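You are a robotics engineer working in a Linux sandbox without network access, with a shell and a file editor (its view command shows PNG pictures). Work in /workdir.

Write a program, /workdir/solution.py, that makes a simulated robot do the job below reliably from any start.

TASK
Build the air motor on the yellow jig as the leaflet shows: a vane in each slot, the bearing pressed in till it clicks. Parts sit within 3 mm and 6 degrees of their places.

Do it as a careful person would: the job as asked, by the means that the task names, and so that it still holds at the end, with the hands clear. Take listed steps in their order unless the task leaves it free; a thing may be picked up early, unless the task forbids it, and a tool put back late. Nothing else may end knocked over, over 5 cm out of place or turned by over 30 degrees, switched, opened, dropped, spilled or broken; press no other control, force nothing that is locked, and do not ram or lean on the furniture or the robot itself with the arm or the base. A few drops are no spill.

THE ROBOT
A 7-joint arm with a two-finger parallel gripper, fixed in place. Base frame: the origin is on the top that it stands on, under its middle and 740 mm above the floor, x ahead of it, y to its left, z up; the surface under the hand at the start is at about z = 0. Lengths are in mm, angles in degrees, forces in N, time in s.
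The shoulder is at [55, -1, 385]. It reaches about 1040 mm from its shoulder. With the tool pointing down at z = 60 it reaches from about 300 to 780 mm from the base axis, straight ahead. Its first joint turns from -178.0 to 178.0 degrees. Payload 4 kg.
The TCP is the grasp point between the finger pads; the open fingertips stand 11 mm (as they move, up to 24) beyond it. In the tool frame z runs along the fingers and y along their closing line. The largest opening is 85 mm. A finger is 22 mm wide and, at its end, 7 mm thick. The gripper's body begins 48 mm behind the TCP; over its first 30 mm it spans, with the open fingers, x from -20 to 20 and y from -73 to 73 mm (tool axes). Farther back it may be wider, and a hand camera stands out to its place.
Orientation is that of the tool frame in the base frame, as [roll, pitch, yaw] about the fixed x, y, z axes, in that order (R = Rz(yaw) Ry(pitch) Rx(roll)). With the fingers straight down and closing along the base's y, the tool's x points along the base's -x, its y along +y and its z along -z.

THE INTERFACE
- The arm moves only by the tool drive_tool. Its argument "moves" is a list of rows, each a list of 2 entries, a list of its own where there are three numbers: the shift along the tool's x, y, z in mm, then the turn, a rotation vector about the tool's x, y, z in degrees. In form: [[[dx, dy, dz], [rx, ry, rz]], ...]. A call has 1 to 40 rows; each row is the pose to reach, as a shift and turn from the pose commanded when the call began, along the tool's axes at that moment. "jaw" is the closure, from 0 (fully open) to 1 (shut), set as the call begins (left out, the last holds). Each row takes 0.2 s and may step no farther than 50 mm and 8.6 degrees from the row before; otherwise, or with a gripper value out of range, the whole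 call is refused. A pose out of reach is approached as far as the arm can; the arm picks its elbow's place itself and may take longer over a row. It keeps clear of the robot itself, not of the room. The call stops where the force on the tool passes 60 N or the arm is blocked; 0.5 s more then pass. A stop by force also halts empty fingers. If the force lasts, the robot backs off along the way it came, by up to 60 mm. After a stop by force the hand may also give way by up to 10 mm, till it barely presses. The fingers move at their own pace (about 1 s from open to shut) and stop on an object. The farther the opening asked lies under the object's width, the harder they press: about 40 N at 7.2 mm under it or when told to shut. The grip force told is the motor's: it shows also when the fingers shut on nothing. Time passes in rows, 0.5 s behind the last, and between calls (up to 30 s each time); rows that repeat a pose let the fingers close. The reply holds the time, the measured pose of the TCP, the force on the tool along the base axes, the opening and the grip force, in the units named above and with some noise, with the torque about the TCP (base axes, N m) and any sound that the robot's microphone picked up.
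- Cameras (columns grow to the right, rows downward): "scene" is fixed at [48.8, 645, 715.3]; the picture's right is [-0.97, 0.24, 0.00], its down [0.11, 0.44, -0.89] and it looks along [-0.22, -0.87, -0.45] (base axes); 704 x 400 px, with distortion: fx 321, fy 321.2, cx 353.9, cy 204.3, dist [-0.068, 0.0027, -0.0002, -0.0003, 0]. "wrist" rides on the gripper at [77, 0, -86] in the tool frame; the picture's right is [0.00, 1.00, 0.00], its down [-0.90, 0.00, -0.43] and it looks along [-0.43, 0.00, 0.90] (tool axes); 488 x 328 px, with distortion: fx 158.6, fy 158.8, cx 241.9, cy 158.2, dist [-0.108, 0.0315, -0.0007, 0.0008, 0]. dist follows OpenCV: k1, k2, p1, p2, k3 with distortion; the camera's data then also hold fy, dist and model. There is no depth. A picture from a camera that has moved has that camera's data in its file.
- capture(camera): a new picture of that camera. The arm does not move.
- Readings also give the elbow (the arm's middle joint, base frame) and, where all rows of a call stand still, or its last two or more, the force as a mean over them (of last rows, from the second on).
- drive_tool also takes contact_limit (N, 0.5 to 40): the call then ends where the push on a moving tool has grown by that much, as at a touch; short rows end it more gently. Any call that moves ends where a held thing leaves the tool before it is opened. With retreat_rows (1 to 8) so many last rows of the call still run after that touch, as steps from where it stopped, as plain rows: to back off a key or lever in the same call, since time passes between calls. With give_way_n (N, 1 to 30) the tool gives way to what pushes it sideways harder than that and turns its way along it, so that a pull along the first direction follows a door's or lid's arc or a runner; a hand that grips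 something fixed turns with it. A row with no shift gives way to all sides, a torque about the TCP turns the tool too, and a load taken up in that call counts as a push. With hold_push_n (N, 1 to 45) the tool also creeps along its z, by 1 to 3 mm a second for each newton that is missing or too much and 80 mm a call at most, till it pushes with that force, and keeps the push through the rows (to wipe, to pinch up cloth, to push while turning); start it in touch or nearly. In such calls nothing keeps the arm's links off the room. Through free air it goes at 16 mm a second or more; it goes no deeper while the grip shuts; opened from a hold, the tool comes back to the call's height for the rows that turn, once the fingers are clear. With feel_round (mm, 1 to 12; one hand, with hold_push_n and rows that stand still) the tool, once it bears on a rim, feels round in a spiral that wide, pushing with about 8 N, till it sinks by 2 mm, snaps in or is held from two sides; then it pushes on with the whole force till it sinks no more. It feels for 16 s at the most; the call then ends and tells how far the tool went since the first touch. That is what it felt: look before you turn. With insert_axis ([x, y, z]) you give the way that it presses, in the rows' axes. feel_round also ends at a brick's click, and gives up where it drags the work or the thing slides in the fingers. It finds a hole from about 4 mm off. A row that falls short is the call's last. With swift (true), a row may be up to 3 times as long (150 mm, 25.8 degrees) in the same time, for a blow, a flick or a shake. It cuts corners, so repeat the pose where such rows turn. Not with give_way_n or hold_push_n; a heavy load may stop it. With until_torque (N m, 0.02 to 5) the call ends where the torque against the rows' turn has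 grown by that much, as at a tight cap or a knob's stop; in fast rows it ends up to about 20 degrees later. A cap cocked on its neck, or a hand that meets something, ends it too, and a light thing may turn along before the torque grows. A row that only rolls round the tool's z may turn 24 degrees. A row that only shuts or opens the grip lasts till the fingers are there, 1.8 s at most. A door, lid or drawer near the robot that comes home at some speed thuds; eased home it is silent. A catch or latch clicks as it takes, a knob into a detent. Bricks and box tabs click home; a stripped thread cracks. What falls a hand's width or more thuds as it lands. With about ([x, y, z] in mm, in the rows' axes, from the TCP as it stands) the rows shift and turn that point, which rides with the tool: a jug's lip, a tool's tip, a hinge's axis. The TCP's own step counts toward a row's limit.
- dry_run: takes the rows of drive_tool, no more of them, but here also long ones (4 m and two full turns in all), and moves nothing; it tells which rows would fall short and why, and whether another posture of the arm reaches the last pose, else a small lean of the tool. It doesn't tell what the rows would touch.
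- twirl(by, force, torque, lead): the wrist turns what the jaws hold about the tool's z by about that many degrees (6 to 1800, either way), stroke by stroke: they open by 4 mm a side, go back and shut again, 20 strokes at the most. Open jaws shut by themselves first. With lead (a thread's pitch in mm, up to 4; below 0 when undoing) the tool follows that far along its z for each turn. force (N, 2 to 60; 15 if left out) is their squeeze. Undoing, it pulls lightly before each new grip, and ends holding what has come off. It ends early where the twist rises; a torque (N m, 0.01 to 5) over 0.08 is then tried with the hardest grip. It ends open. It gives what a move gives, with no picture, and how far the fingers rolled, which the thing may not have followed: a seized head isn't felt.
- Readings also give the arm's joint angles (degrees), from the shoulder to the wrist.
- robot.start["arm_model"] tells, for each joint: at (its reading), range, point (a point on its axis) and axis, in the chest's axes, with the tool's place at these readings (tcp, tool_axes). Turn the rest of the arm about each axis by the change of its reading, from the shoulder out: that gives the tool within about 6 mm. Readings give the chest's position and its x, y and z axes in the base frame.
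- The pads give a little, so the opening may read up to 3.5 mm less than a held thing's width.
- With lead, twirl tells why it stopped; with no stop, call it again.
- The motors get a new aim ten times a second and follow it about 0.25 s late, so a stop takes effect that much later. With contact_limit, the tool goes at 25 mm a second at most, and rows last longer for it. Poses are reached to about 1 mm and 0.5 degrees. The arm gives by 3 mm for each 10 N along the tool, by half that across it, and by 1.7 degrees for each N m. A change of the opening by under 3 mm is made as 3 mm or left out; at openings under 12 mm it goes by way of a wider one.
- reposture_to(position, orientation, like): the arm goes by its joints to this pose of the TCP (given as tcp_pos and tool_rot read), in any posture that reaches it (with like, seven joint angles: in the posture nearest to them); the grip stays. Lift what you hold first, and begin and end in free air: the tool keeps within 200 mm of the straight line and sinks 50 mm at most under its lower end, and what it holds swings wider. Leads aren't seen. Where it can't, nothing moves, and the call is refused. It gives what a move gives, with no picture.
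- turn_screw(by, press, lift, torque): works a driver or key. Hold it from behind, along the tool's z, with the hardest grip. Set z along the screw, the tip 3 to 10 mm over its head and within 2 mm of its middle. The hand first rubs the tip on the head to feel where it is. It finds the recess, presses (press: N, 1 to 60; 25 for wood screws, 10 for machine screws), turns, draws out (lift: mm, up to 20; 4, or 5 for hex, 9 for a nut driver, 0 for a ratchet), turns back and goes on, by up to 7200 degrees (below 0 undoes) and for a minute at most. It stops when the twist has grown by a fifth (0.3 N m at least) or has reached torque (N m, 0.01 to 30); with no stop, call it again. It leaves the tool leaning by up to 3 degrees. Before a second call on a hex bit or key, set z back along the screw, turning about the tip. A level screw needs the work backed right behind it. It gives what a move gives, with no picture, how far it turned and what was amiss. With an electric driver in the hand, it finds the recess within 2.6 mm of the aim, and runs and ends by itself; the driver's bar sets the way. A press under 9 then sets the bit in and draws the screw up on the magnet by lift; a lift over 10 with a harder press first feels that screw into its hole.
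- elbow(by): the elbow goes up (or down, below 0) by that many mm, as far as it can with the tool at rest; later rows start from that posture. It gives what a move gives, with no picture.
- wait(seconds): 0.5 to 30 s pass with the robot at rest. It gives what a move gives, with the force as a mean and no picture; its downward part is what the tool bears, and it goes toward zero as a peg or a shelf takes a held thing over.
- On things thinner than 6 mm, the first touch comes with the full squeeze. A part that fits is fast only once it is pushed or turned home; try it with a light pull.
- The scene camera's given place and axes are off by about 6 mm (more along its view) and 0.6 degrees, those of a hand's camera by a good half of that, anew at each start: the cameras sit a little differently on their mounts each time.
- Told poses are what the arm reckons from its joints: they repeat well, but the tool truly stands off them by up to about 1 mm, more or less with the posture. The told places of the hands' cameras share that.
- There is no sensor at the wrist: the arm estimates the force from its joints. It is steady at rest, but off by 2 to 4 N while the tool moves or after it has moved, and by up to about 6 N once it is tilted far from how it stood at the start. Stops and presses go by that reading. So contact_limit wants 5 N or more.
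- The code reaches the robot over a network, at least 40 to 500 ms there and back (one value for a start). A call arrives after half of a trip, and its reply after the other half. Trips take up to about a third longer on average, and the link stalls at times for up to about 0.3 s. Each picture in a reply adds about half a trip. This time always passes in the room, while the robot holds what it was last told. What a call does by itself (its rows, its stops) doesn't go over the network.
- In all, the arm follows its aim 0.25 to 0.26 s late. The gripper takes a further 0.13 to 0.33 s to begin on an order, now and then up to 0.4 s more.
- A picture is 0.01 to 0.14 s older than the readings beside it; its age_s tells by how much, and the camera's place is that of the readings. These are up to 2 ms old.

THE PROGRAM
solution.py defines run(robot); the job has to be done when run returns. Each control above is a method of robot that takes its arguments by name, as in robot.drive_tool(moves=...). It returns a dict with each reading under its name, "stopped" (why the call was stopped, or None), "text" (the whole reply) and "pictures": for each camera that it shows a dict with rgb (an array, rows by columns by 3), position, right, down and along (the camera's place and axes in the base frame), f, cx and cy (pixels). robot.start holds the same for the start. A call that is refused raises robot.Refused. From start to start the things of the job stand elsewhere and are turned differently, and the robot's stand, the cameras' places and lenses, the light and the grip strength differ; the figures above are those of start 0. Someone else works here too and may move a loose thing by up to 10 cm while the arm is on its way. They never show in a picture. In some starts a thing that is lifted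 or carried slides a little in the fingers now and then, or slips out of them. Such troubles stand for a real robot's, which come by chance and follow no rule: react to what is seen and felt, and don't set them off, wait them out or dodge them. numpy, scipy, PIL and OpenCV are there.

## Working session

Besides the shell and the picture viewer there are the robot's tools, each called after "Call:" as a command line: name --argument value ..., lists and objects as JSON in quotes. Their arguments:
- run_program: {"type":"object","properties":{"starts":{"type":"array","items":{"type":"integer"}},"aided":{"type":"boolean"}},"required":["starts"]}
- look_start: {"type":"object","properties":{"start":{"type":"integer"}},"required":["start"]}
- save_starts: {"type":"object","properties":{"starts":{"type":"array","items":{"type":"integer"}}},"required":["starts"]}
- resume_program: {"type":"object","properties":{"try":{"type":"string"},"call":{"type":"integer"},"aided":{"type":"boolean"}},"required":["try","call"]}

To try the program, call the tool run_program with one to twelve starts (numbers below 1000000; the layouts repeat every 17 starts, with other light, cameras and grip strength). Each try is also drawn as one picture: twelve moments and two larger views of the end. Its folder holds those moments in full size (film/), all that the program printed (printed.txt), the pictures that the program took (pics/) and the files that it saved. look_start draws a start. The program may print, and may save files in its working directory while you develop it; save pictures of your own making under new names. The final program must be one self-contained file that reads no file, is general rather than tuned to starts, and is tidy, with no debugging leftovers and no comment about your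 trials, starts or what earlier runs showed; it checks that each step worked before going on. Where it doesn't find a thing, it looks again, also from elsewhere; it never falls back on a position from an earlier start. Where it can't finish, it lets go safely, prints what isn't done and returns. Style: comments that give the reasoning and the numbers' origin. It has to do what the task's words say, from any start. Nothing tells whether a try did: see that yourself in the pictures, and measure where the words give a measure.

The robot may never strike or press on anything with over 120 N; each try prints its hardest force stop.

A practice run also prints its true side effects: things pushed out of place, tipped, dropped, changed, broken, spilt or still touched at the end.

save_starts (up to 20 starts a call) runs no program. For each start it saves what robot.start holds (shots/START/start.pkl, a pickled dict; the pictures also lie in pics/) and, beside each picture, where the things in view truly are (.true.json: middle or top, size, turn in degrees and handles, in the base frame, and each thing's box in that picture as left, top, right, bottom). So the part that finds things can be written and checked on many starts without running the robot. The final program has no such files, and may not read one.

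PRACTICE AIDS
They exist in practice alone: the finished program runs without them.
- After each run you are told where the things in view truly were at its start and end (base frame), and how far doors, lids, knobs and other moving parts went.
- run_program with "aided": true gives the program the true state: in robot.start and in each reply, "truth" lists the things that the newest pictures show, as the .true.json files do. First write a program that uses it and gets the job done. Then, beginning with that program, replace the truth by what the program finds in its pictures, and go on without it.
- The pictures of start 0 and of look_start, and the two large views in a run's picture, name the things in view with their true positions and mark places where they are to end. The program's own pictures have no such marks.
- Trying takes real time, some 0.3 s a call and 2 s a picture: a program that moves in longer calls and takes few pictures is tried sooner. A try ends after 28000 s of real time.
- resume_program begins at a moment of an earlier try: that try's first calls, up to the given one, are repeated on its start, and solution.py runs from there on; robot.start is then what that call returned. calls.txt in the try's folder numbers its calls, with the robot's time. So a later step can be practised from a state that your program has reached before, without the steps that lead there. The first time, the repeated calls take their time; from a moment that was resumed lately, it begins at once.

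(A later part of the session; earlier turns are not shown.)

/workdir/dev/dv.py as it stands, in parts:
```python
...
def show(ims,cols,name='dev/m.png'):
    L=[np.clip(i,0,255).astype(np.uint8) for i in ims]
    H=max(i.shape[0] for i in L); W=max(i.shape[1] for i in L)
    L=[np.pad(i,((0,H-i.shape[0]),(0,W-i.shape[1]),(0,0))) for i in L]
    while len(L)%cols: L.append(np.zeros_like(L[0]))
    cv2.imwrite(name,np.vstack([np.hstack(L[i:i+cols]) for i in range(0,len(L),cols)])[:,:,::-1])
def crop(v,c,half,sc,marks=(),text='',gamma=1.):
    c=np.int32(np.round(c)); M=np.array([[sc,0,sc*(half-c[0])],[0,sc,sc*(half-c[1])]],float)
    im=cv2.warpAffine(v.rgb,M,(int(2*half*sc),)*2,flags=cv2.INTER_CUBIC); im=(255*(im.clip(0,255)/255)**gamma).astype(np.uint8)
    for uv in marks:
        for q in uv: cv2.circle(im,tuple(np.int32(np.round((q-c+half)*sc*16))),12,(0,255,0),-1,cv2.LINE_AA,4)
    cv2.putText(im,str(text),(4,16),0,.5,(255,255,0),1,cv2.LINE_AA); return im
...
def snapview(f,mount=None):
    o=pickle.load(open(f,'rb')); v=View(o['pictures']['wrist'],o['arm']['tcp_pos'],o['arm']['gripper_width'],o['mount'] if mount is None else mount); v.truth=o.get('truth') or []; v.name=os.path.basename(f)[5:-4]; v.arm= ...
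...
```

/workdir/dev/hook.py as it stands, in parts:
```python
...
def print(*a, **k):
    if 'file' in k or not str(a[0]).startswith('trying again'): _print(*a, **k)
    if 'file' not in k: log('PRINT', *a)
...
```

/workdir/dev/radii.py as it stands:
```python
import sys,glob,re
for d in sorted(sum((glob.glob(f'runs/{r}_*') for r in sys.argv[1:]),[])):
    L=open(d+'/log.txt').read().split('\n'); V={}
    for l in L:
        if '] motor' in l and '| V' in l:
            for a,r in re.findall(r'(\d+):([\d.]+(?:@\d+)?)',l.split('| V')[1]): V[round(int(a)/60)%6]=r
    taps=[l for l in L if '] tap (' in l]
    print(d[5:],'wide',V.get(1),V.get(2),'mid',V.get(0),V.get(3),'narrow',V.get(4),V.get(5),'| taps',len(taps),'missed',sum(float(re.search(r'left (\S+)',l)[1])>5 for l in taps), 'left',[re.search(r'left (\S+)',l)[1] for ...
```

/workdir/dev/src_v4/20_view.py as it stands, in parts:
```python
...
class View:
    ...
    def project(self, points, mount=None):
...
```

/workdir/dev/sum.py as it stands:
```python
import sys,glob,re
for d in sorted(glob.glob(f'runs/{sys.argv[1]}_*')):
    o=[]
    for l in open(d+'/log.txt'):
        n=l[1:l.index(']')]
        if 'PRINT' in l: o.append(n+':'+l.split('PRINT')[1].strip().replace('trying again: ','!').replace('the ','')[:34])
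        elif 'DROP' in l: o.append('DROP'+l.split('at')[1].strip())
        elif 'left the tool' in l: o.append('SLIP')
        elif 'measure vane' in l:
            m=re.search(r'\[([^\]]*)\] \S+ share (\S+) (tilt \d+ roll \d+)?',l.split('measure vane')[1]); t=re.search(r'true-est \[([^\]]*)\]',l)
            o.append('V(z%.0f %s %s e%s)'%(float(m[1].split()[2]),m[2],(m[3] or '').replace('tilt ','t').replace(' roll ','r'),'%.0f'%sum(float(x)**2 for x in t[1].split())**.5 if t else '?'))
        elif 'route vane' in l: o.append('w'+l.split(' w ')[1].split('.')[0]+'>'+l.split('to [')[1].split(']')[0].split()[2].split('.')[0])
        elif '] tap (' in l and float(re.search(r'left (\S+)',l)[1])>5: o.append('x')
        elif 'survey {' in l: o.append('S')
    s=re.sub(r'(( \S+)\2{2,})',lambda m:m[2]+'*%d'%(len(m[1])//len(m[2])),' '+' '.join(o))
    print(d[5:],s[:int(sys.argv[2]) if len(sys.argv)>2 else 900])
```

Call:
run_program --starts '[17,20,21,22,23,24,25,26]' --aided true

```text
start 17: the program ran to its end; ended at 695 s after 268 calls; force stops 0; side effects: none; picture: runs/040_start17/film.png
truly, at the start (base frame, mm): slotted rotor middle [591.0, -326.0, 38.0], turned -67.0 degrees; motor cylinder middle [387.0, -353.0, 19.0], turned 144.0 degrees; end plate middle [528.0, -187.0, 8.0], turned -117.0 degrees; rotor bearing middle [443.0, -565.0, 4.0], turned -164.0 degrees; rotor block middle [354.0, -71.0, 15.0], turned -45.0 degrees
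truly, at the end (base frame, mm): slotted rotor middle [453.0, -255.0, 58.0], turned 15.0 degrees; motor cylinder middle [453.0, -255.0, 61.0], turned -45.0 degrees; end plate middle [453.0, -255.0, 88.0], turned -45.0 degrees; rotor bearing middle [453.0, -255.0, 92.0], turned -148.0 degrees; rotor block middle [354.0, -71.0, 15.0], turned -45.0 degrees; leaflet middle [705.0, -115.0, 133.0], turned -41.0 degrees; vane rack middle [611.0, -472.0, 10.0], turned -49.0 degrees
The motor is built.

start 20: the program ran to its end; ended at 629 s after 264 calls; force stops 0; side effects: none; picture: runs/040_start20/film.png
truly, at the start (base frame, mm): slotted rotor middle [104.0, -249.0, 38.0], turned 101.0 degrees; motor cylinder middle [16.0, -390.0, 19.0], turned 179.0 degrees; fibre vane middle [216.0, -632.0, 25.0], turned -9.0 degrees; fibre vane middle [210.0, -667.0, 25.0], turned -9.0 degrees; fibre vane middle [204.0, -703.0, 25.0], turned -9.0 degrees; fibre vane middle [199.0, -738.0, 25.0], turned -9.0 degrees; fibre vane middle [193.0, -774.0, 25.0], turned -9.0 degrees; fibre vane middle [187.0, -809.0, 25.0], turned -9.0 degrees; end plate middle [288.0, -408.0, 8.0], turned -165.0 degrees; rotor bearing middle [102.0, -344.0, 4.0], turned 78.0 degrees; rotor block middle [200.0, -250.0, 15.0], turned -90.0 degrees; leaflet middle [484.0, -461.0, 133.0], turned -91.0 degrees
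truly, at the end (base frame, mm): slotted rotor middle [140.0, -450.0, 58.0], turned 151.0 degrees; motor cylinder middle [140.0, -450.0, 61.0], turned -90.0 degrees; end plate middle [140.0, -450.0, 88.0], turned -90.0 degrees; rotor bearing middle [140.0, -450.0, 92.0], turned 115.0 degrees; rotor block middle [200.0, -250.0, 15.0], turned -90.0 degrees; vane rack middle [202.0, -721.0, 10.0], turned -99.0 degrees; leaflet middle [484.0, -461.0, 133.0], turned -91.0 degrees
The motor is built.

start 21: the program ran to its end; ended at 655 s after 264 calls; force stops 0; side effects: none; picture: runs/040_start21/film.png
truly, at the start (base frame, mm): slotted rotor middle [403.0, -97.0, 38.0], turned 35.0 degrees; motor cylinder middle [353.0, -239.0, 19.0], turned -158.0 degrees; fibre vane middle [497.0, -273.0, 25.0], turned 22.0 degrees; fibre vane middle [524.0, -340.0, 25.0], turned 22.0 degrees; fibre vane middle [537.0, -374.0, 25.0], turned 22.0 degrees; fibre vane middle [550.0, -407.0, 25.0], turned 22.0 degrees; fibre vane middle [563.0, -441.0, 25.0], turned 22.0 degrees; end plate middle [476.0, 64.0, 8.0], turned -46.0 degrees; rotor bearing middle [501.0, -459.0, 4.0], turned -45.0 degrees; vane rack middle [530.0, -357.0, 10.0], turned -68.0 degrees; rotor block middle [389.0, 35.0, 15.0], turned -45.0 degrees; leaflet middle [703.0, 101.0, 133.0], turned -44.0 degrees
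truly, at the end (base frame, mm): slotted rotor middle [488.0, -149.0, 58.0], turned 73.0 degrees; motor cylinder middle [488.0, -148.0, 61.0], turned -45.0 degrees; end plate middle [488.0, -149.0, 88.0], turned -47.0 degrees; rotor bearing middle [488.0, -149.0, 92.0], turned -43.0 degrees; rotor block middle [389.0, 35.0, 15.0], turned -45.0 degrees; vane rack middle [530.0, -357.0, 10.0], turned -68.0 degrees; leaflet middle [703.0, 101.0, 133.0], turned -44.0 degrees
The motor is built.

start 22: the program ran to its end; ended at 520 s after 230 calls; force stops 0; side effects: none; picture: runs/040_start22/film.png
truly, at the start (base frame, mm): slotted rotor middle [326.0, -293.0, 38.0], turned 115.0 degrees; motor cylinder middle [469.0, -138.0, 19.0], turned 68.0 degrees; fibre vane middle [523.0, -403.0, 25.0], turned 70.0 degrees; fibre vane middle [556.0, -416.0, 25.0], turned 70.0 degrees; fibre vane middle [590.0, -428.0, 25.0], turned 70.0 degrees; fibre vane middle [624.0, -441.0, 25.0], turned 70.0 degrees; fibre vane middle [658.0, -453.0, 25.0], turned 70.0 degrees; fibre vane middle [691.0, -465.0, 25.0], turned 70.0 degrees; end plate middle [360.0, -382.0, 8.0], turned 68.0 degrees; rotor bearing middle [638.0, -315.0, 4.0], turned 116.0 degrees; leaflet middle [730.0, -143.0, 133.0], turned -49.0 degrees; rotor block middle [354.0, -71.0, 15.0], turned -45.0 degrees
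truly, at the end (base frame, mm): slotted rotor middle [453.0, -255.0, 58.0], turned -166.0 degrees; motor cylinder middle [452.0, -255.0, 61.0], turned -45.0 degrees; end plate middle [453.0, -255.0, 88.0], turned -45.0 degrees; rotor bearing middle [453.0, -255.0, 92.0], turned 113.0 degrees; rotor block middle [354.0, -71.0, 15.0], turned -45.0 degrees; vane rack middle [607.0, -434.0, 10.0], turned -20.0 degrees; leaflet middle [730.0, -143.0, 133.0], turned -49.0 degrees
The motor is built.

start 23: the program ran to its end; ended at 598 s after 262 calls; force stops 0; side effects: none; picture: runs/040_start23/film.png
truly, at the start (base frame, mm): slotted rotor middle [538.0, -81.0, 38.0], turned -15.0 degrees; motor cylinder middle [522.0, 16.0, 19.0], turned -157.0 degrees; fibre vane middle [449.0, -213.0, 25.0], turned 59.0 degrees; fibre vane middle [480.0, -232.0, 25.0], turned 59.0 degrees; fibre vane middle [511.0, -250.0, 25.0], turned 59.0 degrees; fibre vane middle [541.0, -269.0, 25.0], turned 59.0 degrees; fibre vane middle [572.0, -288.0, 25.0], turned 59.0 degrees; fibre vane middle [603.0, -306.0, 25.0], turned 59.0 degrees; end plate middle [344.0, -130.0, 8.0], turned 80.0 degrees; rotor bearing middle [561.0, -157.0, 4.0], turned -95.0 degrees; vane rack middle [526.0, -260.0, 10.0], turned -31.0 degrees
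truly, at the end (base frame, mm): slotted rotor middle [417.0, -78.0, 58.0], turned 16.0 degrees; motor cylinder middle [417.0, -78.0, 61.0], turned -43.0 degrees; end plate middle [418.0, -78.0, 88.0], turned -46.0 degrees; rotor bearing middle [418.0, -78.0, 92.0], turned -82.0 degrees; rotor block middle [318.0, 106.0, 15.0], turned -45.0 degrees; vane rack middle [526.0, -260.0, 10.0], turned -31.0 degrees; leaflet middle [578.0, 202.0, 133.0], turned -39.0 degrees
The motor is built.

start 24: the program ran to its end; ended at 762 s after 325 calls; force stops 0; side effects: none; picture: runs/040_start24/film.png
truly, at the start (base frame, mm): slotted rotor middle [524.0, -175.0, 38.0], turned 174.0 degrees; motor cylinder middle [238.0, -251.0, 19.0], turned 65.0 degrees; fibre vane middle [550.0, -400.0, 25.0], turned 70.0 degrees; fibre vane middle [584.0, -413.0, 25.0], turned 70.0 degrees; fibre vane middle [618.0, -425.0, 25.0], turned 70.0 degrees; fibre vane middle [652.0, -437.0, 25.0], turned 70.0 degrees; fibre vane middle [685.0, -449.0, 25.0], turned 70.0 degrees; fibre vane middle [719.0, -462.0, 25.0], turned 70.0 degrees; end plate middle [362.0, -421.0, 8.0], turned 121.0 degrees; rotor bearing middle [572.0, -283.0, 4.0], turned -173.0 degrees; leaflet middle [736.0, -155.0, 133.0], turned -43.0 degrees; vane rack middle [635.0, -431.0, 10.0], turned -20.0 degrees; rotor block middle [354.0, -71.0, 15.0], turned -45.0 degrees
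truly, at the end (base frame, mm): slotted rotor middle [452.0, -254.0, 58.0], turned -106.0 degrees; motor cylinder middle [452.0, -254.0, 61.0], turned -44.0 degrees; fibre vane middle [691.0, -466.0, 38.0], turned 64.0 degrees; end plate middle [362.0, -421.0, 8.0], turned 121.0 degrees; rotor bearing middle [572.0, -283.0, 4.0], turned -173.0 degrees; rotor block middle [354.0, -71.0, 15.0], turned -45.0 degrees; leaflet middle [736.0, -155.0, 133.0], turned -43.0 degrees
Stopped: can't find the vane. Not done: vanes, end plate, bearing, pressing the bearing in.

start 25: the program ran to its end; ended at 585 s after 224 calls; force stops 0; side effects: none; picture: runs/040_start25/film.png
truly, at the start (base frame, mm): slotted rotor middle [260.0, -130.0, 38.0], turned 61.0 degrees; motor cylinder middle [144.0, -153.0, 19.0], turned 80.0 degrees; fibre vane middle [449.0, -288.0, 25.0], turned 45.0 degrees; fibre vane middle [475.0, -313.0, 25.0], turned 45.0 degrees; fibre vane middle [500.0, -339.0, 25.0], turned 45.0 degrees; fibre vane middle [526.0, -364.0, 25.0], turned 45.0 degrees; fibre vane middle [551.0, -390.0, 25.0], turned 45.0 degrees; fibre vane middle [577.0, -415.0, 25.0], turned 45.0 degrees; end plate middle [437.0, -84.0, 8.0], turned -155.0 degrees; rotor bearing middle [302.0, -264.0, 4.0], turned 64.0 degrees; vane rack middle [513.0, -351.0, 10.0], turned -45.0 degrees
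truly, at the end (base frame, mm): slotted rotor middle [382.0, -184.0, 58.0], turned 134.0 degrees; motor cylinder middle [382.0, -184.0, 61.0], turned -44.0 degrees; end plate middle [382.0, -184.0, 88.0], turned -44.0 degrees; rotor bearing middle [382.0, -184.0, 92.0], turned 89.0 degrees; rotor block middle [283.0, 0.0, 15.0], turned -45.0 degrees; vane rack middle [513.0, -351.0, 10.0], turned -45.0 degrees; leaflet middle [526.0, 88.0, 133.0], turned -40.0 degrees
The motor is built.

start 26: the program ran to its end; ended at 680 s after 247 calls; force stops 0; side effects: none; picture: runs/040_start26/film.png
truly, at the start (base frame, mm): slotted rotor middle [591.0, -278.0, 18.0], turned -124.0 degrees; motor cylinder middle [362.0, -192.0, 19.0], turned 38.0 degrees; fibre vane middle [508.0, -423.0, 25.0], turned 78.0 degrees; fibre vane middle [543.0, -430.0, 25.0], turned 78.0 degrees; fibre vane middle [578.0, -437.0, 25.0], turned 78.0 degrees; fibre vane middle [613.0, -445.0, 25.0], turned 78.0 degrees; fibre vane middle [649.0, -452.0, 25.0], turned 78.0 degrees; fibre vane middle [684.0, -460.0, 25.0], turned 78.0 degrees; end plate middle [504.0, -117.0, 8.0], turned 16.0 degrees; rotor bearing middle [695.0, -311.0, 4.0], turned 74.0 degrees; leaflet middle [742.0, -25.0, 133.0], turned -40.0 degrees; rotor block middle [389.0, -35.0, 15.0], turned -45.0 degrees; vane rack middle [596.0, -441.0, 10.0], turned -12.0 degrees
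truly, at the end (base frame, mm): slotted rotor middle [488.0, -219.0, 58.0], turned 15.0 degrees; motor cylinder middle [488.0, -219.0, 61.0], turned -45.0 degrees; end plate middle [488.0, -219.0, 88.0], turned -45.0 degrees; rotor bearing middle [488.0, -219.0, 92.0], turned 62.0 degrees; rotor block middle [389.0, -35.0, 15.0], turned -45.0 degrees; vane rack middle [595.0, -441.0, 10.0], turned -12.0 degrees; leaflet middle [742.0, -25.0, 133.0], turned -40.0 degrees
The motor is built.
```

```bash
cd /workdir && python3 dev/sum.py 040 2>&1 | cut -c1-900; python3 dev/radii.py 040; python3 dev/sum2.py 040 400; tail -42 runs/040_start24/log.txt | cut -c1-220
```

```text
040_start17  S w3>49*3 w10>6 V(z25 0.93  e1) w3>49 w10>71 w10>71 69:The motor is built.
040_start20  S w3>49*3 w10>6 V(z25 0.87  e0) w3>49 w10>71 w10>71 69:The motor is built.
040_start21  S w3>49*3 x w3>49 w10>71 w10>71 x SLIP 55:!stopped in row 14: held thing lef S 79:The motor is built.
040_start22  S w3>49*4 w10>71 w10>71 62:The motor is built.
040_start23  S 23:!fingers didn't shut on cylinder S w3>49*4 w10>71 w10>71 77:The motor is built.
040_start24  S w3>49*3 w10>6 V(z25 1.01  e1) w3>49 w10>71 w10>71 SLIP 58:!stopped in row 7: held thing left V(z17 0.52 t90r90 e32) S V(z18 0.33 t90r90 e31) V(z2 0.36 t90r0 e171) V(z10 0.38 t90r0 e166) V(z30 0.53 t90r0 e173) S V(z25 0.37  e30) V(z28 0.27 t90r90 e224) V(z30 0.51 t90r90 e193) V(z29 0.49 t90r90 e193) 106:Stopped: can't find vane. Not done
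040_start25  S w3>49*4 w10>71 w10>71 62:The motor is built.
040_start26  S w3>49*4 w10>71 w10>71 63:The motor is built.
040_start17 wide 13.3 12.4 mid 12.7 12.7 narrow 12.6 13.3 | taps 7 missed 0 left []
040_start20 wide 12.5 13.0 mid 12.0 13.0 narrow 12.5 12.5 | taps 7 missed 0 left []
040_start21 wide 12.4 13.6 mid 13.5 12.7 narrow 12.4 12.6 | taps 8 missed 2 left []
040_start22 wide 12.6 14.3 mid 12.0 15.6 narrow 14.3 12.6 | taps 6 missed 0 left []
040_start23 wide 12.4 12.4 mid 12.7 12.7 narrow 13.6 13.6 | taps 6 missed 0 left []
040_start24 wide 13.3 12.6 mid 12.7 12.0 narrow None 12.4 | taps 6 missed 0 left []
040_start25 wide 12.4 12.4 mid 12.7 16.3 narrow 14.3 13.6 | taps 6 missed 0 left []
040_start26 wide 13.3 12.6 mid 12.7 12.7 narrow 13.6 13.3 | taps 6 missed 0 left []
040_start17 S R(z38 .79  e2/t0) R(z58 .85  e2/t0) C(z19 .99  e1/t0) C(z62 .90  e1/t0) E(z8 .92  e1/t0) E(z88 .80  e1/t0) B(z4 .93  e2/t0) B(z93 .00  e1/t0) The motor is built.
040_start20 S R(z38 .88  e1/t0) R(z59 .84  e1/t0) C(z19 .99  e0/t0) C(z61 .94  e1/t0) E(z8 .93  e1/t0) E(z88 .88  e0/t0) B(z4 .95  e0/t0) B(z93 .99  e0/t0) The motor is built.
040_start21 S R(z38 .85  e0/t0) R(z57 .77  e1/t0) C(z19 .96  e0/t0) C(z61 .90  e0/t0) E(z8 .86  e1/t0) SLIP !stopped in row 14: held thing -.37 -.37 -.17 S E(z8 .87  e1/t0) E(z87 .79  e1/t0) B(z4 .91  e1/t0) B(z93 .97  e0/t0) The motor is built.
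040_start22 S R(z38 .72  e1/t0) R(z58 .85  e0/t0) C(z19 .97  e1/t0) C(z62 .90  e1/t0) E(z8 .96  e1/t0) E(z88 .87  e1/t0) B(z4 .99  e1/t0) B(z93 .97  e0/t0) The motor is built.
040_start23 S R(z38 .82  e0/t0) R(z58 .81  e1/t0) C(z19 .00  e1/t0) !fingers didn't shut on cylind -.23 S C(z19 .99  e0/t0) R(z58 .84  e1/t0) x C(z62 .95  e1/t0) E(z8 .94  e1/t0) E(z88 .84  e1/t0) B(z4 .99  e1/t0) B(z93 .97  e1/t0) The motor is built.
040_start24 S R(z38 .85  e1/t0) R(z58 .84  e1/t0) C(z19 .96  e0/t0) x C(z61 .89  e0/t0) SLIP !stopped in row 7: held thing  S S Stopped: can't find vane. Not 
040_start25 S R(z38 .87  e1/t0) R(z58 .85  e1/t0) C(z19 .92  e1/t0) C(z62 .93  e1/t0) E(z8 .87  e1/t0) E(z88 .83  e1/t0) B(z4 .96  e1/t0) B(z93 .98  e1/t0) The motor is built.
040_start26 S R(z18 .79 t90 e1/t90) R(z18 .81 t90 e0/t90) R(z59 .80  e1/t0) C(z19 .00  e1/t0) C(z62 .89  e1/t0) E(z8 .89  e1/t0) E(z89 .85  e1/t0) B(z4 .00  e1/t0) B(z93 .00  e1/t0) The motor is built.
[39] tap (0.0, 0.0) z 50 left -0.2 F [-0.2  0.6  1. ]
[41] motor [-0.1 -0.1] yaw -0.5 share 0.88 [41, 32, 29, 0, 0, -1] litter 0 ['59:12.5', '119:13.5', '179:13.0'] | V 57:13.3 117:12.6 178:12.0
[43] measure rack [ 634.2 -430.3    0. ] -19.9 share 0.97
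[43] route vane w 10.0 22 to [ 617.3 -424.2    6. ] [(17, 10), (17, 10)]
[43] take: left -0.5 err [-0.3  0.4 -0.5] F [0.3, -0.8, 1.6]
[43]   shut 9.9
[43] tap (0.0, 0.0) z 6 left -0.1 F [ 0.  -0.9  1.4]
[45] motor [0.1 0.1] yaw -0.4 share 0.88 [33, 28, 29, 0, -1, -1] litter 0 ['59:12.5', '119:13.0', '179:12.5'] | V 57:13.3 117:12.6 178:12.0
[47] measure rack [ 634.2 -430.5    0. ] -19.9 share 0.98
[50] measure vane [ 617.3 -424.3   25. ] 70.1 share 1.01  | true-est [-0.3 -0.7 -0. ] yaw -0 tilt 0 [0.35, 0.15, 1.01]
[50] route vane w 3.0 14.0 to [ 461.2 -262.8   49.8] [(-72, 0), (-12, 0)]
[50] take: left -1.4 err [-0.4 -0.3 -1.4] F [0.2, -0.1, 0.9]
[50]   shut 3.1
[50] tap (0.0, 0.0) z 50 left 0.5 F [-0.3  0.3  3.4]
[52] motor [-0.1 -0.2] yaw -1.0 share 0.82 [42, 29, 31, -1, 0, 39] litter 0 ['58:12.5', '118:13.5', '178:13.0', '358:12.5'] | V 57:13.3 117:12.6 178:12.0 358:12.7
[54] measure rack [ 633.8 -430.     0. ] -19.9 share 0.98
[54] route vane w 10.0 22 to [ 448.6 -266.    71. ] [(16, 20), (19, 20)]
[54] take: left -0.6 err [-0.5  0.5 -0.6] F [0.2, -1.5, 0.9]
[54]   shut 9.9
[54] tap (0.0, 0.0) z 71 left -1.0 F [-1.6 -1.6  1.8]
[56] motor [-0.  -0.3] yaw -1.3 share 0.75 [35, 31, 31, 0, 38, 40] litter 0 ['58:12.5', '118:13.5', '178:12.5', '298:12.0', '358:12.5'] | V 57:13.3 117:12.6 178:12.0 300:12.4 358:12.7
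[58] measure rack [ 633.9 -430.2    0. ] -19.9 share 0.98
[58] route vane w 10.0 22 to [ 439.8 -256.9   71. ] [(15, 20), (-42, 20)]
[58] take: left -0.7 err [-0.1  0.7 -0.7] F [0.6, -1.9, 2.2]
[58]   shut 9.9
[58]   short: [106.4 -86.1  12.3] stopped in row 7: the held thing left the tool; the commanded pose is now the measured one [-37.4, 66.1, 8.1, 59.0, -18.4, 36.6, 24.1] 
[58] PRINT trying again: stopped in row 7: the held thing left the tool; the commanded pose is now the measured one
[60] motor [ 0.  -0.2] yaw -1.4 share 0.75 [31, 27, 31, 0, 34, 37] litter 0 ['58:12.5', '118:13.5', '178:12.5', '298:11.5', '358:12.0'] | V 57:13.3 117:12.6 178:12.0 300:12.4 358:12.7
[62] measure rack [ 633.8 -430.2    0. ] -19.9 share 0.97
[65] measure vane [ 712.3 -477.9   16.8] 160.5 share 0.52 tilt 90 roll 90 | true-est [-21.3  11.9  21.2] yaw 84 tilt 0 [0.49, 0.52, 0.25]
[73] survey {'end plate': [0.86, 0.48], 'bearing': [0.64, 0.24], 'vane': [0.42, 0.22], 'rack': [0.77, 0.22], 'block': [0.84, 0.47]}
[76] measure vane [ 669.1 -459.7   17.6] 160.1 share 0.33 tilt 90 roll 90 | true-est [21.9 -6.3 20.4] yaw 84 tilt 0 [0.28, 0.33, 0.27]
[78]   elbow [-42.2, 43.6, 21.5, 93.0, -20.3, 47.3, -69.6] [-0.8 -0.5 -0.2]
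[79] measure vane [ 361.5 -399.7    1.5] -89.6 share 0.36 tilt 90 roll 0 | true-est [ 87.5 133.7  59.5] yaw -16 tilt 0 [0.36, 0.32]
[82] measure vane [ 372.9 -404.7    9.5] 57.7 share 0.38 tilt 90 roll 0 | true-est [ 76.1 138.7  51.5] yaw 16 tilt 0 [0.38, 0.3]
[85] measure vane [388.5 -84.   30.5] 135.3 share 0.53 tilt 90 roll 0 | true-est [  55.5 -161.    30.5] yaw -1 tilt 0 [0.53, 0.3]
[94] survey {'end plate': [0.86, 0.46], 'bearing': [0.61, 0.33], 'vane': [0.45, 0.34], 'rack': [0.8, 0.31], 'block': [0.72, 0.45]}
[97] measure vane [ 717.6 -462.2   25. ] 70.1 share 0.37  | true-est [-26.6  -3.8  13. ] yaw -6 tilt 0 [0.33, 0.1, 0.19, 0.37]
[100] measure vane [353.3 -42.5  27.7] -47.1 share 0.27 tilt 90 roll 90 | true-est [  90.7 -202.5   33.3] yaw 1 tilt 0 [0.21, 0.27]
[103] measure vane [389.4 -62.5  29.8] 133.9 share 0.51 tilt 90 roll 90 | true-est [  54.6 -182.5   31.2] yaw 0 tilt 0 [0.47, 0.51]
[106] measure vane [389.4 -62.6  29.2] -45.8 share 0.49 tilt 90 roll 90 | true-est [  54.6 -182.4   31.8] yaw -0 tilt 0 [0.47, 0.49]
[106] PRINT Stopped: can't find the vane. Not done: vanes, end plate, bearing, pressing the bearing in.
```

```bash
cd /workdir && grep -E '\] (motor|tap|route vane|turn)' runs/040_start25/log.txt | cut -c1-220; grep -E '\] (motor|tap|turn)' runs/040_start22/log.txt | cut -c1-220; cat dev/radii.py; ls runs/040_start24/snap_06[3-5]* runs/040_start24/snap_09[5-7]*; python3 - <<'E'
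exec(open('dev/dv.py').read())
d='runs/040_start24'
F=sorted(glob.glob(d+'/snap_06[3-5]*')+glob.glob(d+'/snap_09[5-7]*'))
ims=[]
for f in F:
    v=snapview(f); ims.append(crop(v,v.project(np.array([691,-466,30.])),50,3.5,text=v.name[:3]))
    print([t for t in v.truth if t['name']=='fibre vane' and t['centre'][0]>600])
show(ims,3)
E
```

```text
[19]   hold first share 0.74 shift [-1.   1.   0.2] turn [-0.1  0.  -0.9] | true-est [-0.4  0.5  0. ] yaw -1 tilt 1
[24]   hold first share 0.75 shift [-0.8 -0.   0.3] turn [ 0.3 -0.   0.9] | true-est [ 0.1 -0.1  0. ] yaw 0 tilt 0
[28] motor [-0.  -0.1] yaw -1.0 share 0.90 [-2, -2, -3, -2, -1, -1] litter 0 [] | V 
[30] route vane w 3.0 14.0 to [ 385.7 -171.5   49.8] [(82, 0), (-79, 0)]
[30] tap (0.0, 0.0) z 50 left -0.2 F [-0.7  3.9  2.1]
[32] motor [ 0.1 -0.7] yaw -0.7 share 0.85 [-2, 25, -3, -4, 0, -1] litter 0 ['119:13.0'] | V 121:12.4
[34] route vane w 3.0 14.0 to [ 394.4 -180.8   49.8] [(82, 0), (42, 0)]
[34] tap (0.0, 0.0) z 50 left 0.1 F [0.4 0.5 2. ]
[36] motor [-0.1 -0.8] yaw -0.9 share 0.91 [33, 28, -2, -2, -2, -1] litter 0 ['59:12.5', '119:13.0'] | V 57:12.4 121:12.4
[38] route vane w 3.0 14.0 to [ 373.1 -174.8   49.8] [(83, 0), (-17, 0)]
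[38] tap (0.0, 0.0) z 50 left -0.4 F [2.8 0.1 1.1]
[40] motor [ 0.1 -0.6] yaw -0.9 share 0.90 [30, 30, 32, -2, -1, -2] litter 0 ['59:12.5', '119:13.5', '179:16.0'] | V 57:12.4 121:12.4 178:16.3
[42] route vane w 3.0 14.0 to [ 390.9 -193.    49.8] [(83, 0), (-15, 0)]
[42] tap (0.0, 0.0) z 50 left -0.3 F [0.6 1.5 0.5]
[44] motor [-0.3 -0.7] yaw -0.7 share 0.87 [26, 30, 32, -3, 0, 40] litter 0 ['59:12.0', '119:13.5', '179:15.5', '359:12.5'] | V 57:12.4 121:12.4 178:16.3 357:12.7
[46] route vane w 10.0 22 to [ 378.5 -196.1   71. ] [(-6, 0), (16, 0)]
[46] tap (0.0, 0.0) z 71 left -1.0 F [ 0.7 -2.4  1.1]
[48] motor [ 0.1 -0.7] yaw -0.7 share 0.90 [31, 30, 32, -3, 31, 36] litter 0 ['59:12.0', '119:13.5', '179:15.5', '299:13.0', '359:12.5'] | V 57:12.4 121:12.4 178:16.3 297:13.6 357:12.7
[50] route vane w 10.0 22 to [ 369.7 -187.1   71. ] [(-6, 0), (-44, 0)]
[50] tap (0.0, 0.0) z 71 left -0.8 F [ 2.2 -2.3  1.9]
[52] motor [-0.  -0.4] yaw -0.5 share 0.89 [32, 29, 32, 33, 31, 34] litter 0 ['59:12.5', '119:14.0', '179:16.0', '239:13.5', '299:12.5', '359:12.5'] | V 57:12.4 121:12.4 178:16.3 238:14.3 297:13.6 357:12.7
[55]   hold first share 0.77 shift [ 0.3  0.4 -0. ] turn [0.  0.  1.7] | true-est [-0.3 -0.2  0.5] yaw -0 tilt 0
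[60]   hold first share 0.98 shift [-0.1  0.1  0. ] turn [ 0. -0.  0.] | true-est [ 0.3 -0.  -0. ] yaw -15 tilt 0
[19]   hold first share 0.57 shift [-0.2 -0.5  0. ] turn [-0.   0.   1.6] | true-est [-0.4  1.1 -0. ] yaw -0 tilt 0
[24]   hold first share 0.75 shift [ 0.2 -0.2 -0. ] turn [ 0.  -0.   0.1] | true-est [0.3 0.5 0. ] yaw 0 tilt 0
[28] motor [-0.2 -0.7] yaw -0.9 share 0.84 [-1, -1, 0, 0, -1, 0] litter 0 [] | V 
[30] tap (0.0, 0.0) z 50 left 0.1 F [-0.2 -0.5  1.3]
[32] motor [-0.1 -0.4] yaw -0.1 share 0.85 [-1, 35, -1, 0, -1, 0] litter 0 ['119:14.0'] | V 121:13.6
[34] tap (0.0, 0.0) z 50 left -0.3 F [ 0.1 -0.1  0.3]
[36] motor [-0.2 -0.5] yaw 0.5 share 0.82 [45, 35, 0, 0, 0, 0] litter 0 ['60:13.0', '120:14.0'] | V 62:13.3 121:13.6
[38] tap (0.0, 0.0) z 50 left -0.2 F [-0.5 -0.2  0.2]
[40] motor [-0.3 -0.5] yaw 0.2 share 0.79 [50, 39, -1, 0, -1, 33] litter 0 ['60:12.5', '120:14.5', '0:12.5'] | V 0:12.7 62:13.3 121:13.6
[42] tap (0.0, 0.0) z 50 left -0.4 F [0.6 0.4 0.6]
[44] motor [ 0.3 -0.2] yaw -0.3 share 0.80 [35, 35, 46, 0, -1, 41] litter 0 ['59:13.0', '119:14.5', '179:13.5', '359:13.0'] | V 4:12.0 62:12.6 121:14.3 179:15.6
[46] tap (0.0, 0.0) z 71 left 0.3 F [ 0.6 -0.6  0.1]
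[48] motor [-0.  -0.4] yaw -0.2 share 0.83 [44, 36, 51, 0, 54, 35] litter 0 ['59:13.5', '119:14.5', '179:14.0', '299:12.5', '359:13.0'] | V 4:12.0 62:12.6 121:14.3 179:15.6 298:12.6
[50] tap (0.0, 0.0) z 71 left -0.3 F [0.7 0.4 1.1]
[52] motor [ 0.4 -0.4] yaw -0.1 share 0.74 [33, 32, 49, 35, 51, 37] litter 0 ['59:13.0', '119:14.0', '179:14.5', '239:13.0', '299:12.5', '359:13.0'] | V 4:12.0 62:12.6 121:14.3 179:15.6 237:14.3 298:12.6
[55]   hold first share 0.98 shift [ 0.1 -0.  -0. ] turn [ 0.  -0.   1.4] | true-est [0.4 1.  0.5] yaw -1 tilt 0
[60]   hold first share 0.96 shift [-0.2 -0.  -0. ] turn [-0.  0.  0.] | true-est [-0.2 -0.1  0. ] yaw 10 tilt 0
import sys,glob,re
for d in sorted(sum((glob.glob(f'runs/{r}_*') for r in sys.argv[1:]),[])):
    L=open(d+'/log.txt').read().split('\n'); V={}
    for l in L:
        if '] motor' in l and '| V' in l:
            for a,r in re.findall(r'(\d+):([\d.]+(?:@\d+)?)',l.split('| V')[1]): V[round(int(a)/60)%6]=r
    taps=[l for l in L if '] tap (' in l]
    print(d[5:],'wide',V.get(1),V.get(2),'mid',V.get(0),V.get(3),'narrow',V.get(4),V.get(5),'| taps',len(taps),'missed',sum(float(re.search(r'left (\S+)',l)[1])>5 for l in taps), 'left',[re.search(r'left (\S+)',l)[1] for l in taps if 'z 47' in l])
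runs/040_start24/snap_063_views_of-measure.pkl
runs/040_start24/snap_064_views_of-measure.pkl
runs/040_start24/snap_065_views_of-measure.pkl
runs/040_start24/snap_095_views_of-measure.pkl
runs/040_start24/snap_096_views_of-measure.pkl
runs/040_start24/snap_097_views_of-measure.pkl
[{'name': 'fibre vane', 'centre': [691.0, -466.0, 38.0], 'size': [10.0, 3.0, 38.0], 'yaw': 64.0, 'tilt': 0, 'foot_top_z': [19.0, 57.0]}]
[{'name': 'fibre vane', 'centre': [691.0, -466.0, 38.0], 'size': [10.0, 3.0, 38.0], 'yaw': 64.0, 'tilt': 0, 'foot_top_z': [19.0, 57.0]}]
[{'name': 'fibre vane', 'centre': [691.0, -466.0, 38.0], 'size': [10.0, 3.0, 38.0], 'yaw': 64.0, 'tilt': 0, 'foot_top_z': [19.0, 57.0]}]
[{'name': 'fibre vane', 'centre': [691.0, -466.0, 38.0], 'size': [10.0, 3.0, 38.0], 'yaw': 64.0, 'tilt': 0, 'foot_top_z': [19.0, 57.0]}]
[{'name': 'fibre vane', 'centre': [691.0, -466.0, 38.0], 'size': [10.0, 3.0, 38.0], 'yaw': 64.0, 'tilt': 0, 'foot_top_z': [19.0, 57.0]}]
[{'name': 'fibre vane', 'centre': [691.0, -466.0, 38.0], 'size': [10.0, 3.0, 38.0], 'yaw': 64.0, 'tilt': 0, 'foot_top_z': [19.0, 57.0]}]
```

View /workdir/dev/m.png

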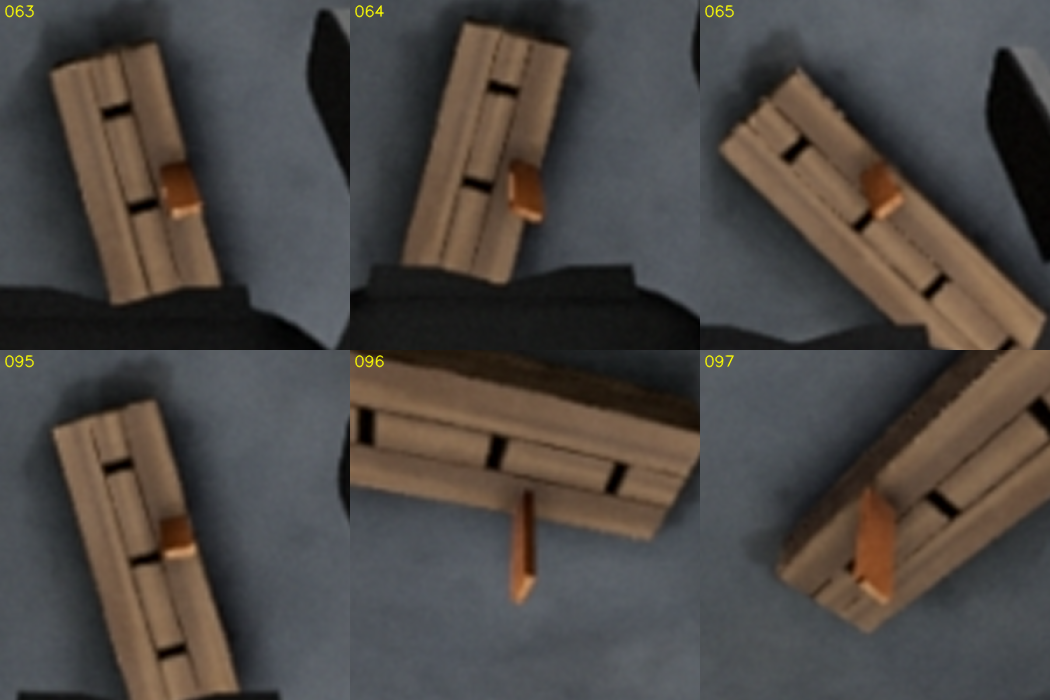

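```bash
cd /workdir && cat src/37_chart.py | sed -n 1,75p; for f in runs/0[23]*/log.txt; do grep -B1 -A2 -E '\] turn -?[0-9]{2,3} ' $f | grep -E 'motor|turn ' | sed -E 's/.*(turn -?[0-9]+) .*/   \1/; s/.*litter [0-9]+ //' | sed "s|^|$(dirname $f | cut -c6-) |" ; done | cut -c1-190 | head -90
```

```text
# ---------------------------------------------------------------- the bench from above

class Chart:
    """Top-down maps of the bench, blended from several views. A thing is sharp in the map
    that is made for the height of its top; what lies higher or lower is smeared."""
    CELL = 1.5

    def __init__(self, views, jig):
        self.views, self.jig, self.maps = views, jig, {}
        x, y = np.meshgrid(np.arange(-450, 600, self.CELL), np.arange(-400, 350, self.CELL))
        self.points = jig(np.dstack([x, y, np.zeros_like(x)]))
        self.free = np.hypot(self.points[..., 0], self.points[..., 1]) > STAND_R + 10
        self.leaflet = self.find_leaflet()

    def level(self, z):
        if z not in self.maps:
            points = self.points[::4, ::4] + z * UP     # in between, the pixels are interpolated
            columns, rows = np.float32(np.indices(self.free.shape)[::-1] / 4)
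            sums, weights = 0.0, 0.0
            for view in self.views:
                eye = view.camera().p
                steepness = (eye[2] - z) / np.linalg.norm(points - eye, axis=-1)
                fine = cv2.remap(np.float32(np.dstack([view.project(points), steepness])),
                                 columns, rows, cv2.INTER_LINEAR, borderMode=cv2.BORDER_REPLICATE)
                pixels = np.ascontiguousarray(fine[..., :2])
                weight = cv2.remap(view.clear, pixels, None, cv2.INTER_NEAREST) * fine[..., 2] ** 6
                sums += weight[..., None] * cv2.remap(view.colours, pixels, None, cv2.INTER_LINEAR)
                weights += weight
            # What no view shows is filled with the bench's grey.
            self.maps[z] = channels_of((sums + 100 * 1e-4) / (weights + 1e-4)[..., None])
        return self.maps[z]

    def find_leaflet(self):
        """The pose of the middle of the leaflet's lower edge, or None. Its drawings would
        pass for parts, so it is struck from the area that is searched."""
        paper = (self.level(8.0)["b"] > 135) & self.free
        paper[:int(480 / self.CELL)] = False        # it stands behind the jig
        patches = blobs(paper, 3000)
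        if not patches:
            return None
        hull = cv2.convexHull(np.int32(max(patches, key=len)))
        cover = cv2.fillConvexPoly(np.zeros(paper.shape, np.uint8), hull, 1)
        self.free &= cv2.dilate(cover, np.ones((9, 9))) == 0
        ends = cv2.approxPolyDP(hull, 5.0, True)[:, 0]
        # The outline runs anticlockwise, so the lower edge is the side that gains most x.
        k = np.argmax(np.roll(ends[:, 0], -1) - ends[:, 0])
        left, right = (self.points[row, column] for column, row in np.roll(ends, -k, 0)[:2])
        return standing(*(left + right) / 2, bearing_of(right - left))

    def template(self, half, values_at):
        x, y = np.meshgrid(*[np.arange(-(half // self.CELL), half // self.CELL + 1) * self.CELL] * 2)
        return values_at(x, y)

    def matches(self, image, templates, count):
        """The places where one of the templates (NaN: doesn't matter) fits best, each as
        (score, point, which template). The score is the correlation; a floor under the
        image's spread keeps faint stains from scoring like real things."""
        image, scores = np.float32(image), []
        for template in templates:
            inside = np.float32(np.isfinite(template)) / np.isfinite(template).sum()
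            pattern = np.nan_to_num((template - np.nanmean(template)) / np.nanstd(template))
            mean = cv2.filter2D(image, -1, inside)
            spread = np.maximum(cv2.filter2D(image * image, -1, inside) - mean * mean, 0)
            scores.append(cv2.filter2D(image, -1, pattern * inside) / np.sqrt(spread + 15.0 ** 2))
        best = np.max(scores, 0) * self.free
        peaks = np.argwhere((best == ndimage.maximum_filter(best, 15)) & (best > 0.1))
        peaks = sorted(map(tuple, peaks), key=lambda peak: -best[peak])[:count]
        return [(float(best[peak]), self.points[peak], int(np.argmax([s[peak] for s in scores])))
                for peak in peaks]

    def round_things(self, z, channel, profile, count=3):
        """Matches a profile of (outer radius, value) steps."""
        radii, values = np.transpose(profile)
025_start1 [40] motor [-0.2 -0.5] yaw -1.4 share 0.84 [-1, -1, -3, 30, 41, -1] litter 0.00 | V 239:12.4 296:13.6
025_start1    turn 121
025_start1 [42] motor [-0.1 -0.6] yaw -2.9 share 0.86 [29, -2, -3, -1, -1, 36] litter -0.01 | V 57:18.4 355:14.9
025_start1 [52] motor [-0.3 -0.1] yaw -3.1 share 0.84 [23, -2, -2, 32, 37, 37] litter -0.01 | V 60:18.7 234:13.2 296:13.6 358:15.6
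025_start1    turn 123
025_start3 [40] motor [-0.3 -0.4] yaw -0.1 share 0.82 [-1, -1, 36, 37, 0, -1] litter 0.03 | V 237:13.0 298:12.5
025_start3    turn 120
025_start3 [42] motor [-0.3 -0.2] yaw -7.7 share 0.78 [-1, 0, -1, 0, 53, 53] litter 0.01 | V 53:15.0 352:15.1
025_start3    turn 125
025_start3 [54] motor [ 0.1 -0.7] yaw -3.9 share 0.81 [39, 52, -1, 0, 43, 54] litter 0.07 | V 56:14.4 115:18.8 176:17.0 356:14.0
032_start15 ['61:12.5', '121:15.5'] | V 60:12.6 122:16.3
032_start15    turn -181
032_start15 ['248:13.5', '308:13.0'] | V 250:13.0 308:13.2
032_start5 ['118:16.0'] | V 121:16.5
032_start5    turn -178
032_start5 ['308:13.5'] | V 305:13.2
036_start10 ['61:15.5'] | V 59:15.5
036_start10    turn -181
036_start10 ['243:12.5'] | V 245:13.6
036_start12 ['119:15.0'] | V 117:15.5
036_start12    turn -180
036_start12 ['299:12.5'] | V 305:14.3
036_start12 ['120:17.0', '300:13.0'] | V 119:17.5 305:14.3
036_start12    turn 60
036_start12 ['176:14.5', '356:14.5'] | V 171:15.6 358:15.6
036_start8 ['118:13.0', '58:17.5'] | V 56:18.4 117:13.6
036_start8    turn -179
036_start8 ['245:13.0', '305:13.5'] | V 246:13.9 305:13.2
```

```bash
cd /workdir && python3 dev/radii.py 030 031 032 033 034 035 036 037 | cut -c1-110; sed -n 1,75p src/10_head.py
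```

```text
030_start1 wide 17.7 13.3 mid 12.7 12.7 narrow 12.4 12.4 | taps 6 missed 0 left []
030_start17 wide None None mid None None narrow None None | taps 0 missed 0 left []
030_start19 wide 12.6 13.3 mid 12.0 13.5 narrow 13.3 12.6 | taps 6 missed 0 left []
030_start4 wide 12.4 13.3 mid 12.7 13.5 narrow 13.6 13.6 | taps 6 missed 0 left []
030_start6 wide 12.4 12.4 mid 13.5 12.7 narrow 13.6 14.3 | taps 26 missed 20 left []
030_start9 wide 12.4 12.6 mid 12.8 12.7 narrow 12.4 12.6 | taps 6 missed 0 left []
031_start1 wide None None mid None None narrow None None | taps 0 missed 0 left []
032_start0 wide 13.3 13.3 mid 12.7 13.5 narrow 13.6 13.3 | taps 7 missed 0 left []
032_start1 wide 13.6 13.3 mid 14.9 12.7 narrow 12.4 14.3 | taps 6 missed 0 left []
032_start15 wide 13.3 13.6 mid 12.7 12.7 narrow 12.4 13.3 | taps 7 missed 1 left []
032_start17 wide 13.3 12.4 mid 13.5 12.7 narrow 12.6 14.6 | taps 7 missed 0 left []
032_start2 wide 12.4 12.4 mid 12.7 12.7 narrow 14.3 13.6 | taps 6 missed 0 left []
032_start3 wide 13.0 12.5 mid 13.0 14.0 narrow 12.5 13.0 | taps 7 missed 0 left []
032_start5 wide 13.6 15.3 mid 12.7 12.7 narrow 13.3 13.6 | taps 8 missed 1 left []
032_start7 wide 13.3 12.6 mid 14.1 12.7 narrow 12.6 13.3 | taps 7 missed 0 left []
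033_start17 wide None None mid None None narrow None None | taps 0 missed 0 left []
034_start17 wide None None mid None None narrow None None | taps 0 missed 0 left []
035_start0 wide None None mid None None narrow None None | taps 3 missed 0 left []
035_start10 wide None None mid None None narrow None None | taps 7 missed 3 left []
035_start11 wide None None mid None None narrow None None | taps 4 missed 0 left []
035_start12 wide None None mid None None narrow None None | taps 4 missed 0 left []
035_start13 wide None None mid None None narrow None None | taps 4 missed 0 left []
035_start14 wide None None mid None None narrow None None | taps 4 missed 0 left []
035_start16 wide None None mid None None narrow None None | taps 4 missed 0 left []
035_start17 wide None None mid None None narrow None None | taps 3 missed 0 left []
035_start2 wide None None mid None None narrow None None | taps 4 missed 0 left []
035_start5 wide None None mid None None narrow None None | taps 4 missed 0 left []
035_start7 wide None None mid None None narrow None None | taps 3 missed 0 left []
035_start8 wide None None mid None None narrow None None | taps 4 missed 0 left []
036_start0 wide 13.6 13.3 mid 14.9 16.3 narrow 14.9 None | taps 8 missed 1 left []
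036_start10 wide 13.6 13.3 mid 13.5 14.1 narrow 13.3 12.4 | taps 7 missed 1 left []
036_start12 wide 13.3 12.6 mid 16.3 15.6 narrow 13.3 12.6 | taps 6 missed 0 left []
036_start13 wide 14.3 13.6 mid 13.5 13.5 narrow 12.4 12.6 | taps 6 missed 0 left []
036_start2 wide 14.6 13.3 mid 14.1 14.1 narrow 13.3 14.6 | taps 6 missed 0 left []
036_start5 wide 12.4 12.4 mid 14.9 14.9 narrow 14.6 13.6 | taps 6 missed 0 left []
036_start7 wide 12.4 13.3 mid 14.2 12.7 narrow 14.6 13.6 | taps 8 missed 1 left []
036_start8 wide 12.4 12.4 mid 14.1 12.7 narrow 13.6 13.3 | taps 6 missed 0 left []
037_start13 wide 14.3 13.6 mid 16.3 14.9 narrow 17.5 17.7 | taps 0 missed 0 left []
"""Builds the air motor on the yellow jig, in the leaflet's order: rotor, cylinder,
six vanes, end plate, bearing.

Everything is found with the hand camera. Its mount is off by several millimetres,
so it is first calibrated on the jig. Parts are then measured by fitting their edges,
on the bench and again in the fingers, and each one is felt into place.
Lengths are in mm, angles in degrees, forces in N.
"""
from collections import namedtuple
from contextlib import suppress
from dataclasses import dataclass
from functools import lru_cache

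import cv2
import numpy as np
from scipy import ndimage
from scipy.spatial.transform import Rotation

# The jig, measured by touch and from close pictures. Its x runs along the base plate,
# its y to the back of the bench; the dowel pin stands in front, on the label's side.
JIG_HALF = (65.3, 42.2)
JIG_BASE_TOP = 8.0
JIG_FLOOR = 42.0            # the grey plate that the motor stands on
JIG_RIM_TOP, JIG_RIM_R = 47.0, 33.0
PIN_AT, PIN_TOP = 23.0, 92.0

# The parts, from close pictures. Each has its origin in the middle of its underside,
# z up and, if it has a dowel hole, that hole at y = -PIN_AT like the jig's pin.
ROTOR_R, PINION_LEN, ROTOR_FACE, ROTOR_LEN = 17.7, 22.0, 60.0, 76.0
SLOT_WIDTH, SHAFT_R, PINION_R = 4.0, 5.0, 6.3
SHAFT_MIDDLE = (ROTOR_FACE + ROTOR_LEN) / 2
CYLINDER_R, CYLINDER_LEN, BORE_R, BORE_SHIFT = 27.0, 38.0, 21.0, 2.4
PLATE_R, BOSS_R, PLATE_FLANGE, PLATE_LEN = 27.0, 16.4, 7.0, 15.0
BEARING_R, BEARING_LEN = 13.0, 8.0
VANE_WIDTH, VANE_THICK, VANE_LEN = 10.0, 3.0, 38.0
VANE_PLACE = 12.7           # a vane's middle from the rotor's axis, when flush with its side
RACK_HALF, RACK_TOP, RACK_PITCH, RACK_FLOOR = (110.0, 20.0), 19.0, 36.0, 6.0
BLOCK_HALF, BLOCK_TOP = (40.0, 35.0), 29.0      # a wooden block that the job doesn't need
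MOTOR_FACE = JIG_FLOOR + CYLINDER_LEN   # top of rotor body, vanes and cylinder when home
MOTOR_TOP = JIG_FLOOR - PINION_LEN + ROTOR_LEN

# The robot, from its description and its arm model.
STAND_R = 125.0             # its round foot, from pictures
JAW_SPAN = 85.0
FINGER_HALF = 11.0
CAMERA_AT = np.array([77.0, 0.0, -86.0])
CAMERA_AXES = np.array([[0.0, 1.0, 0.0], [-0.9023, 0.0, -0.431], [-0.431, 0.0, 0.9023]])

ORIGIN, UP = np.zeros(3), np.array([0.0, 0.0, 1.0])


class Stuck(Exception):
    """The job can't go on; the message says what was seen or felt."""


class Trouble(Stuck):
    """A step did not work out, but may be tried again."""


class Missed(Trouble):
    """The fingers didn't get hold of a part."""


# ---------------------------------------------------------------- geometry

def turn(axis, angle):
    return Rotation.from_euler(axis, angle, degrees=True).as_matrix()


def rotation(vector):
    return Rotation.from_rotvec(vector, degrees=True).as_matrix()


def rotation_vector(matrix):
    return Rotation.from_matrix(matrix).as_rotvec(degrees=True)
```

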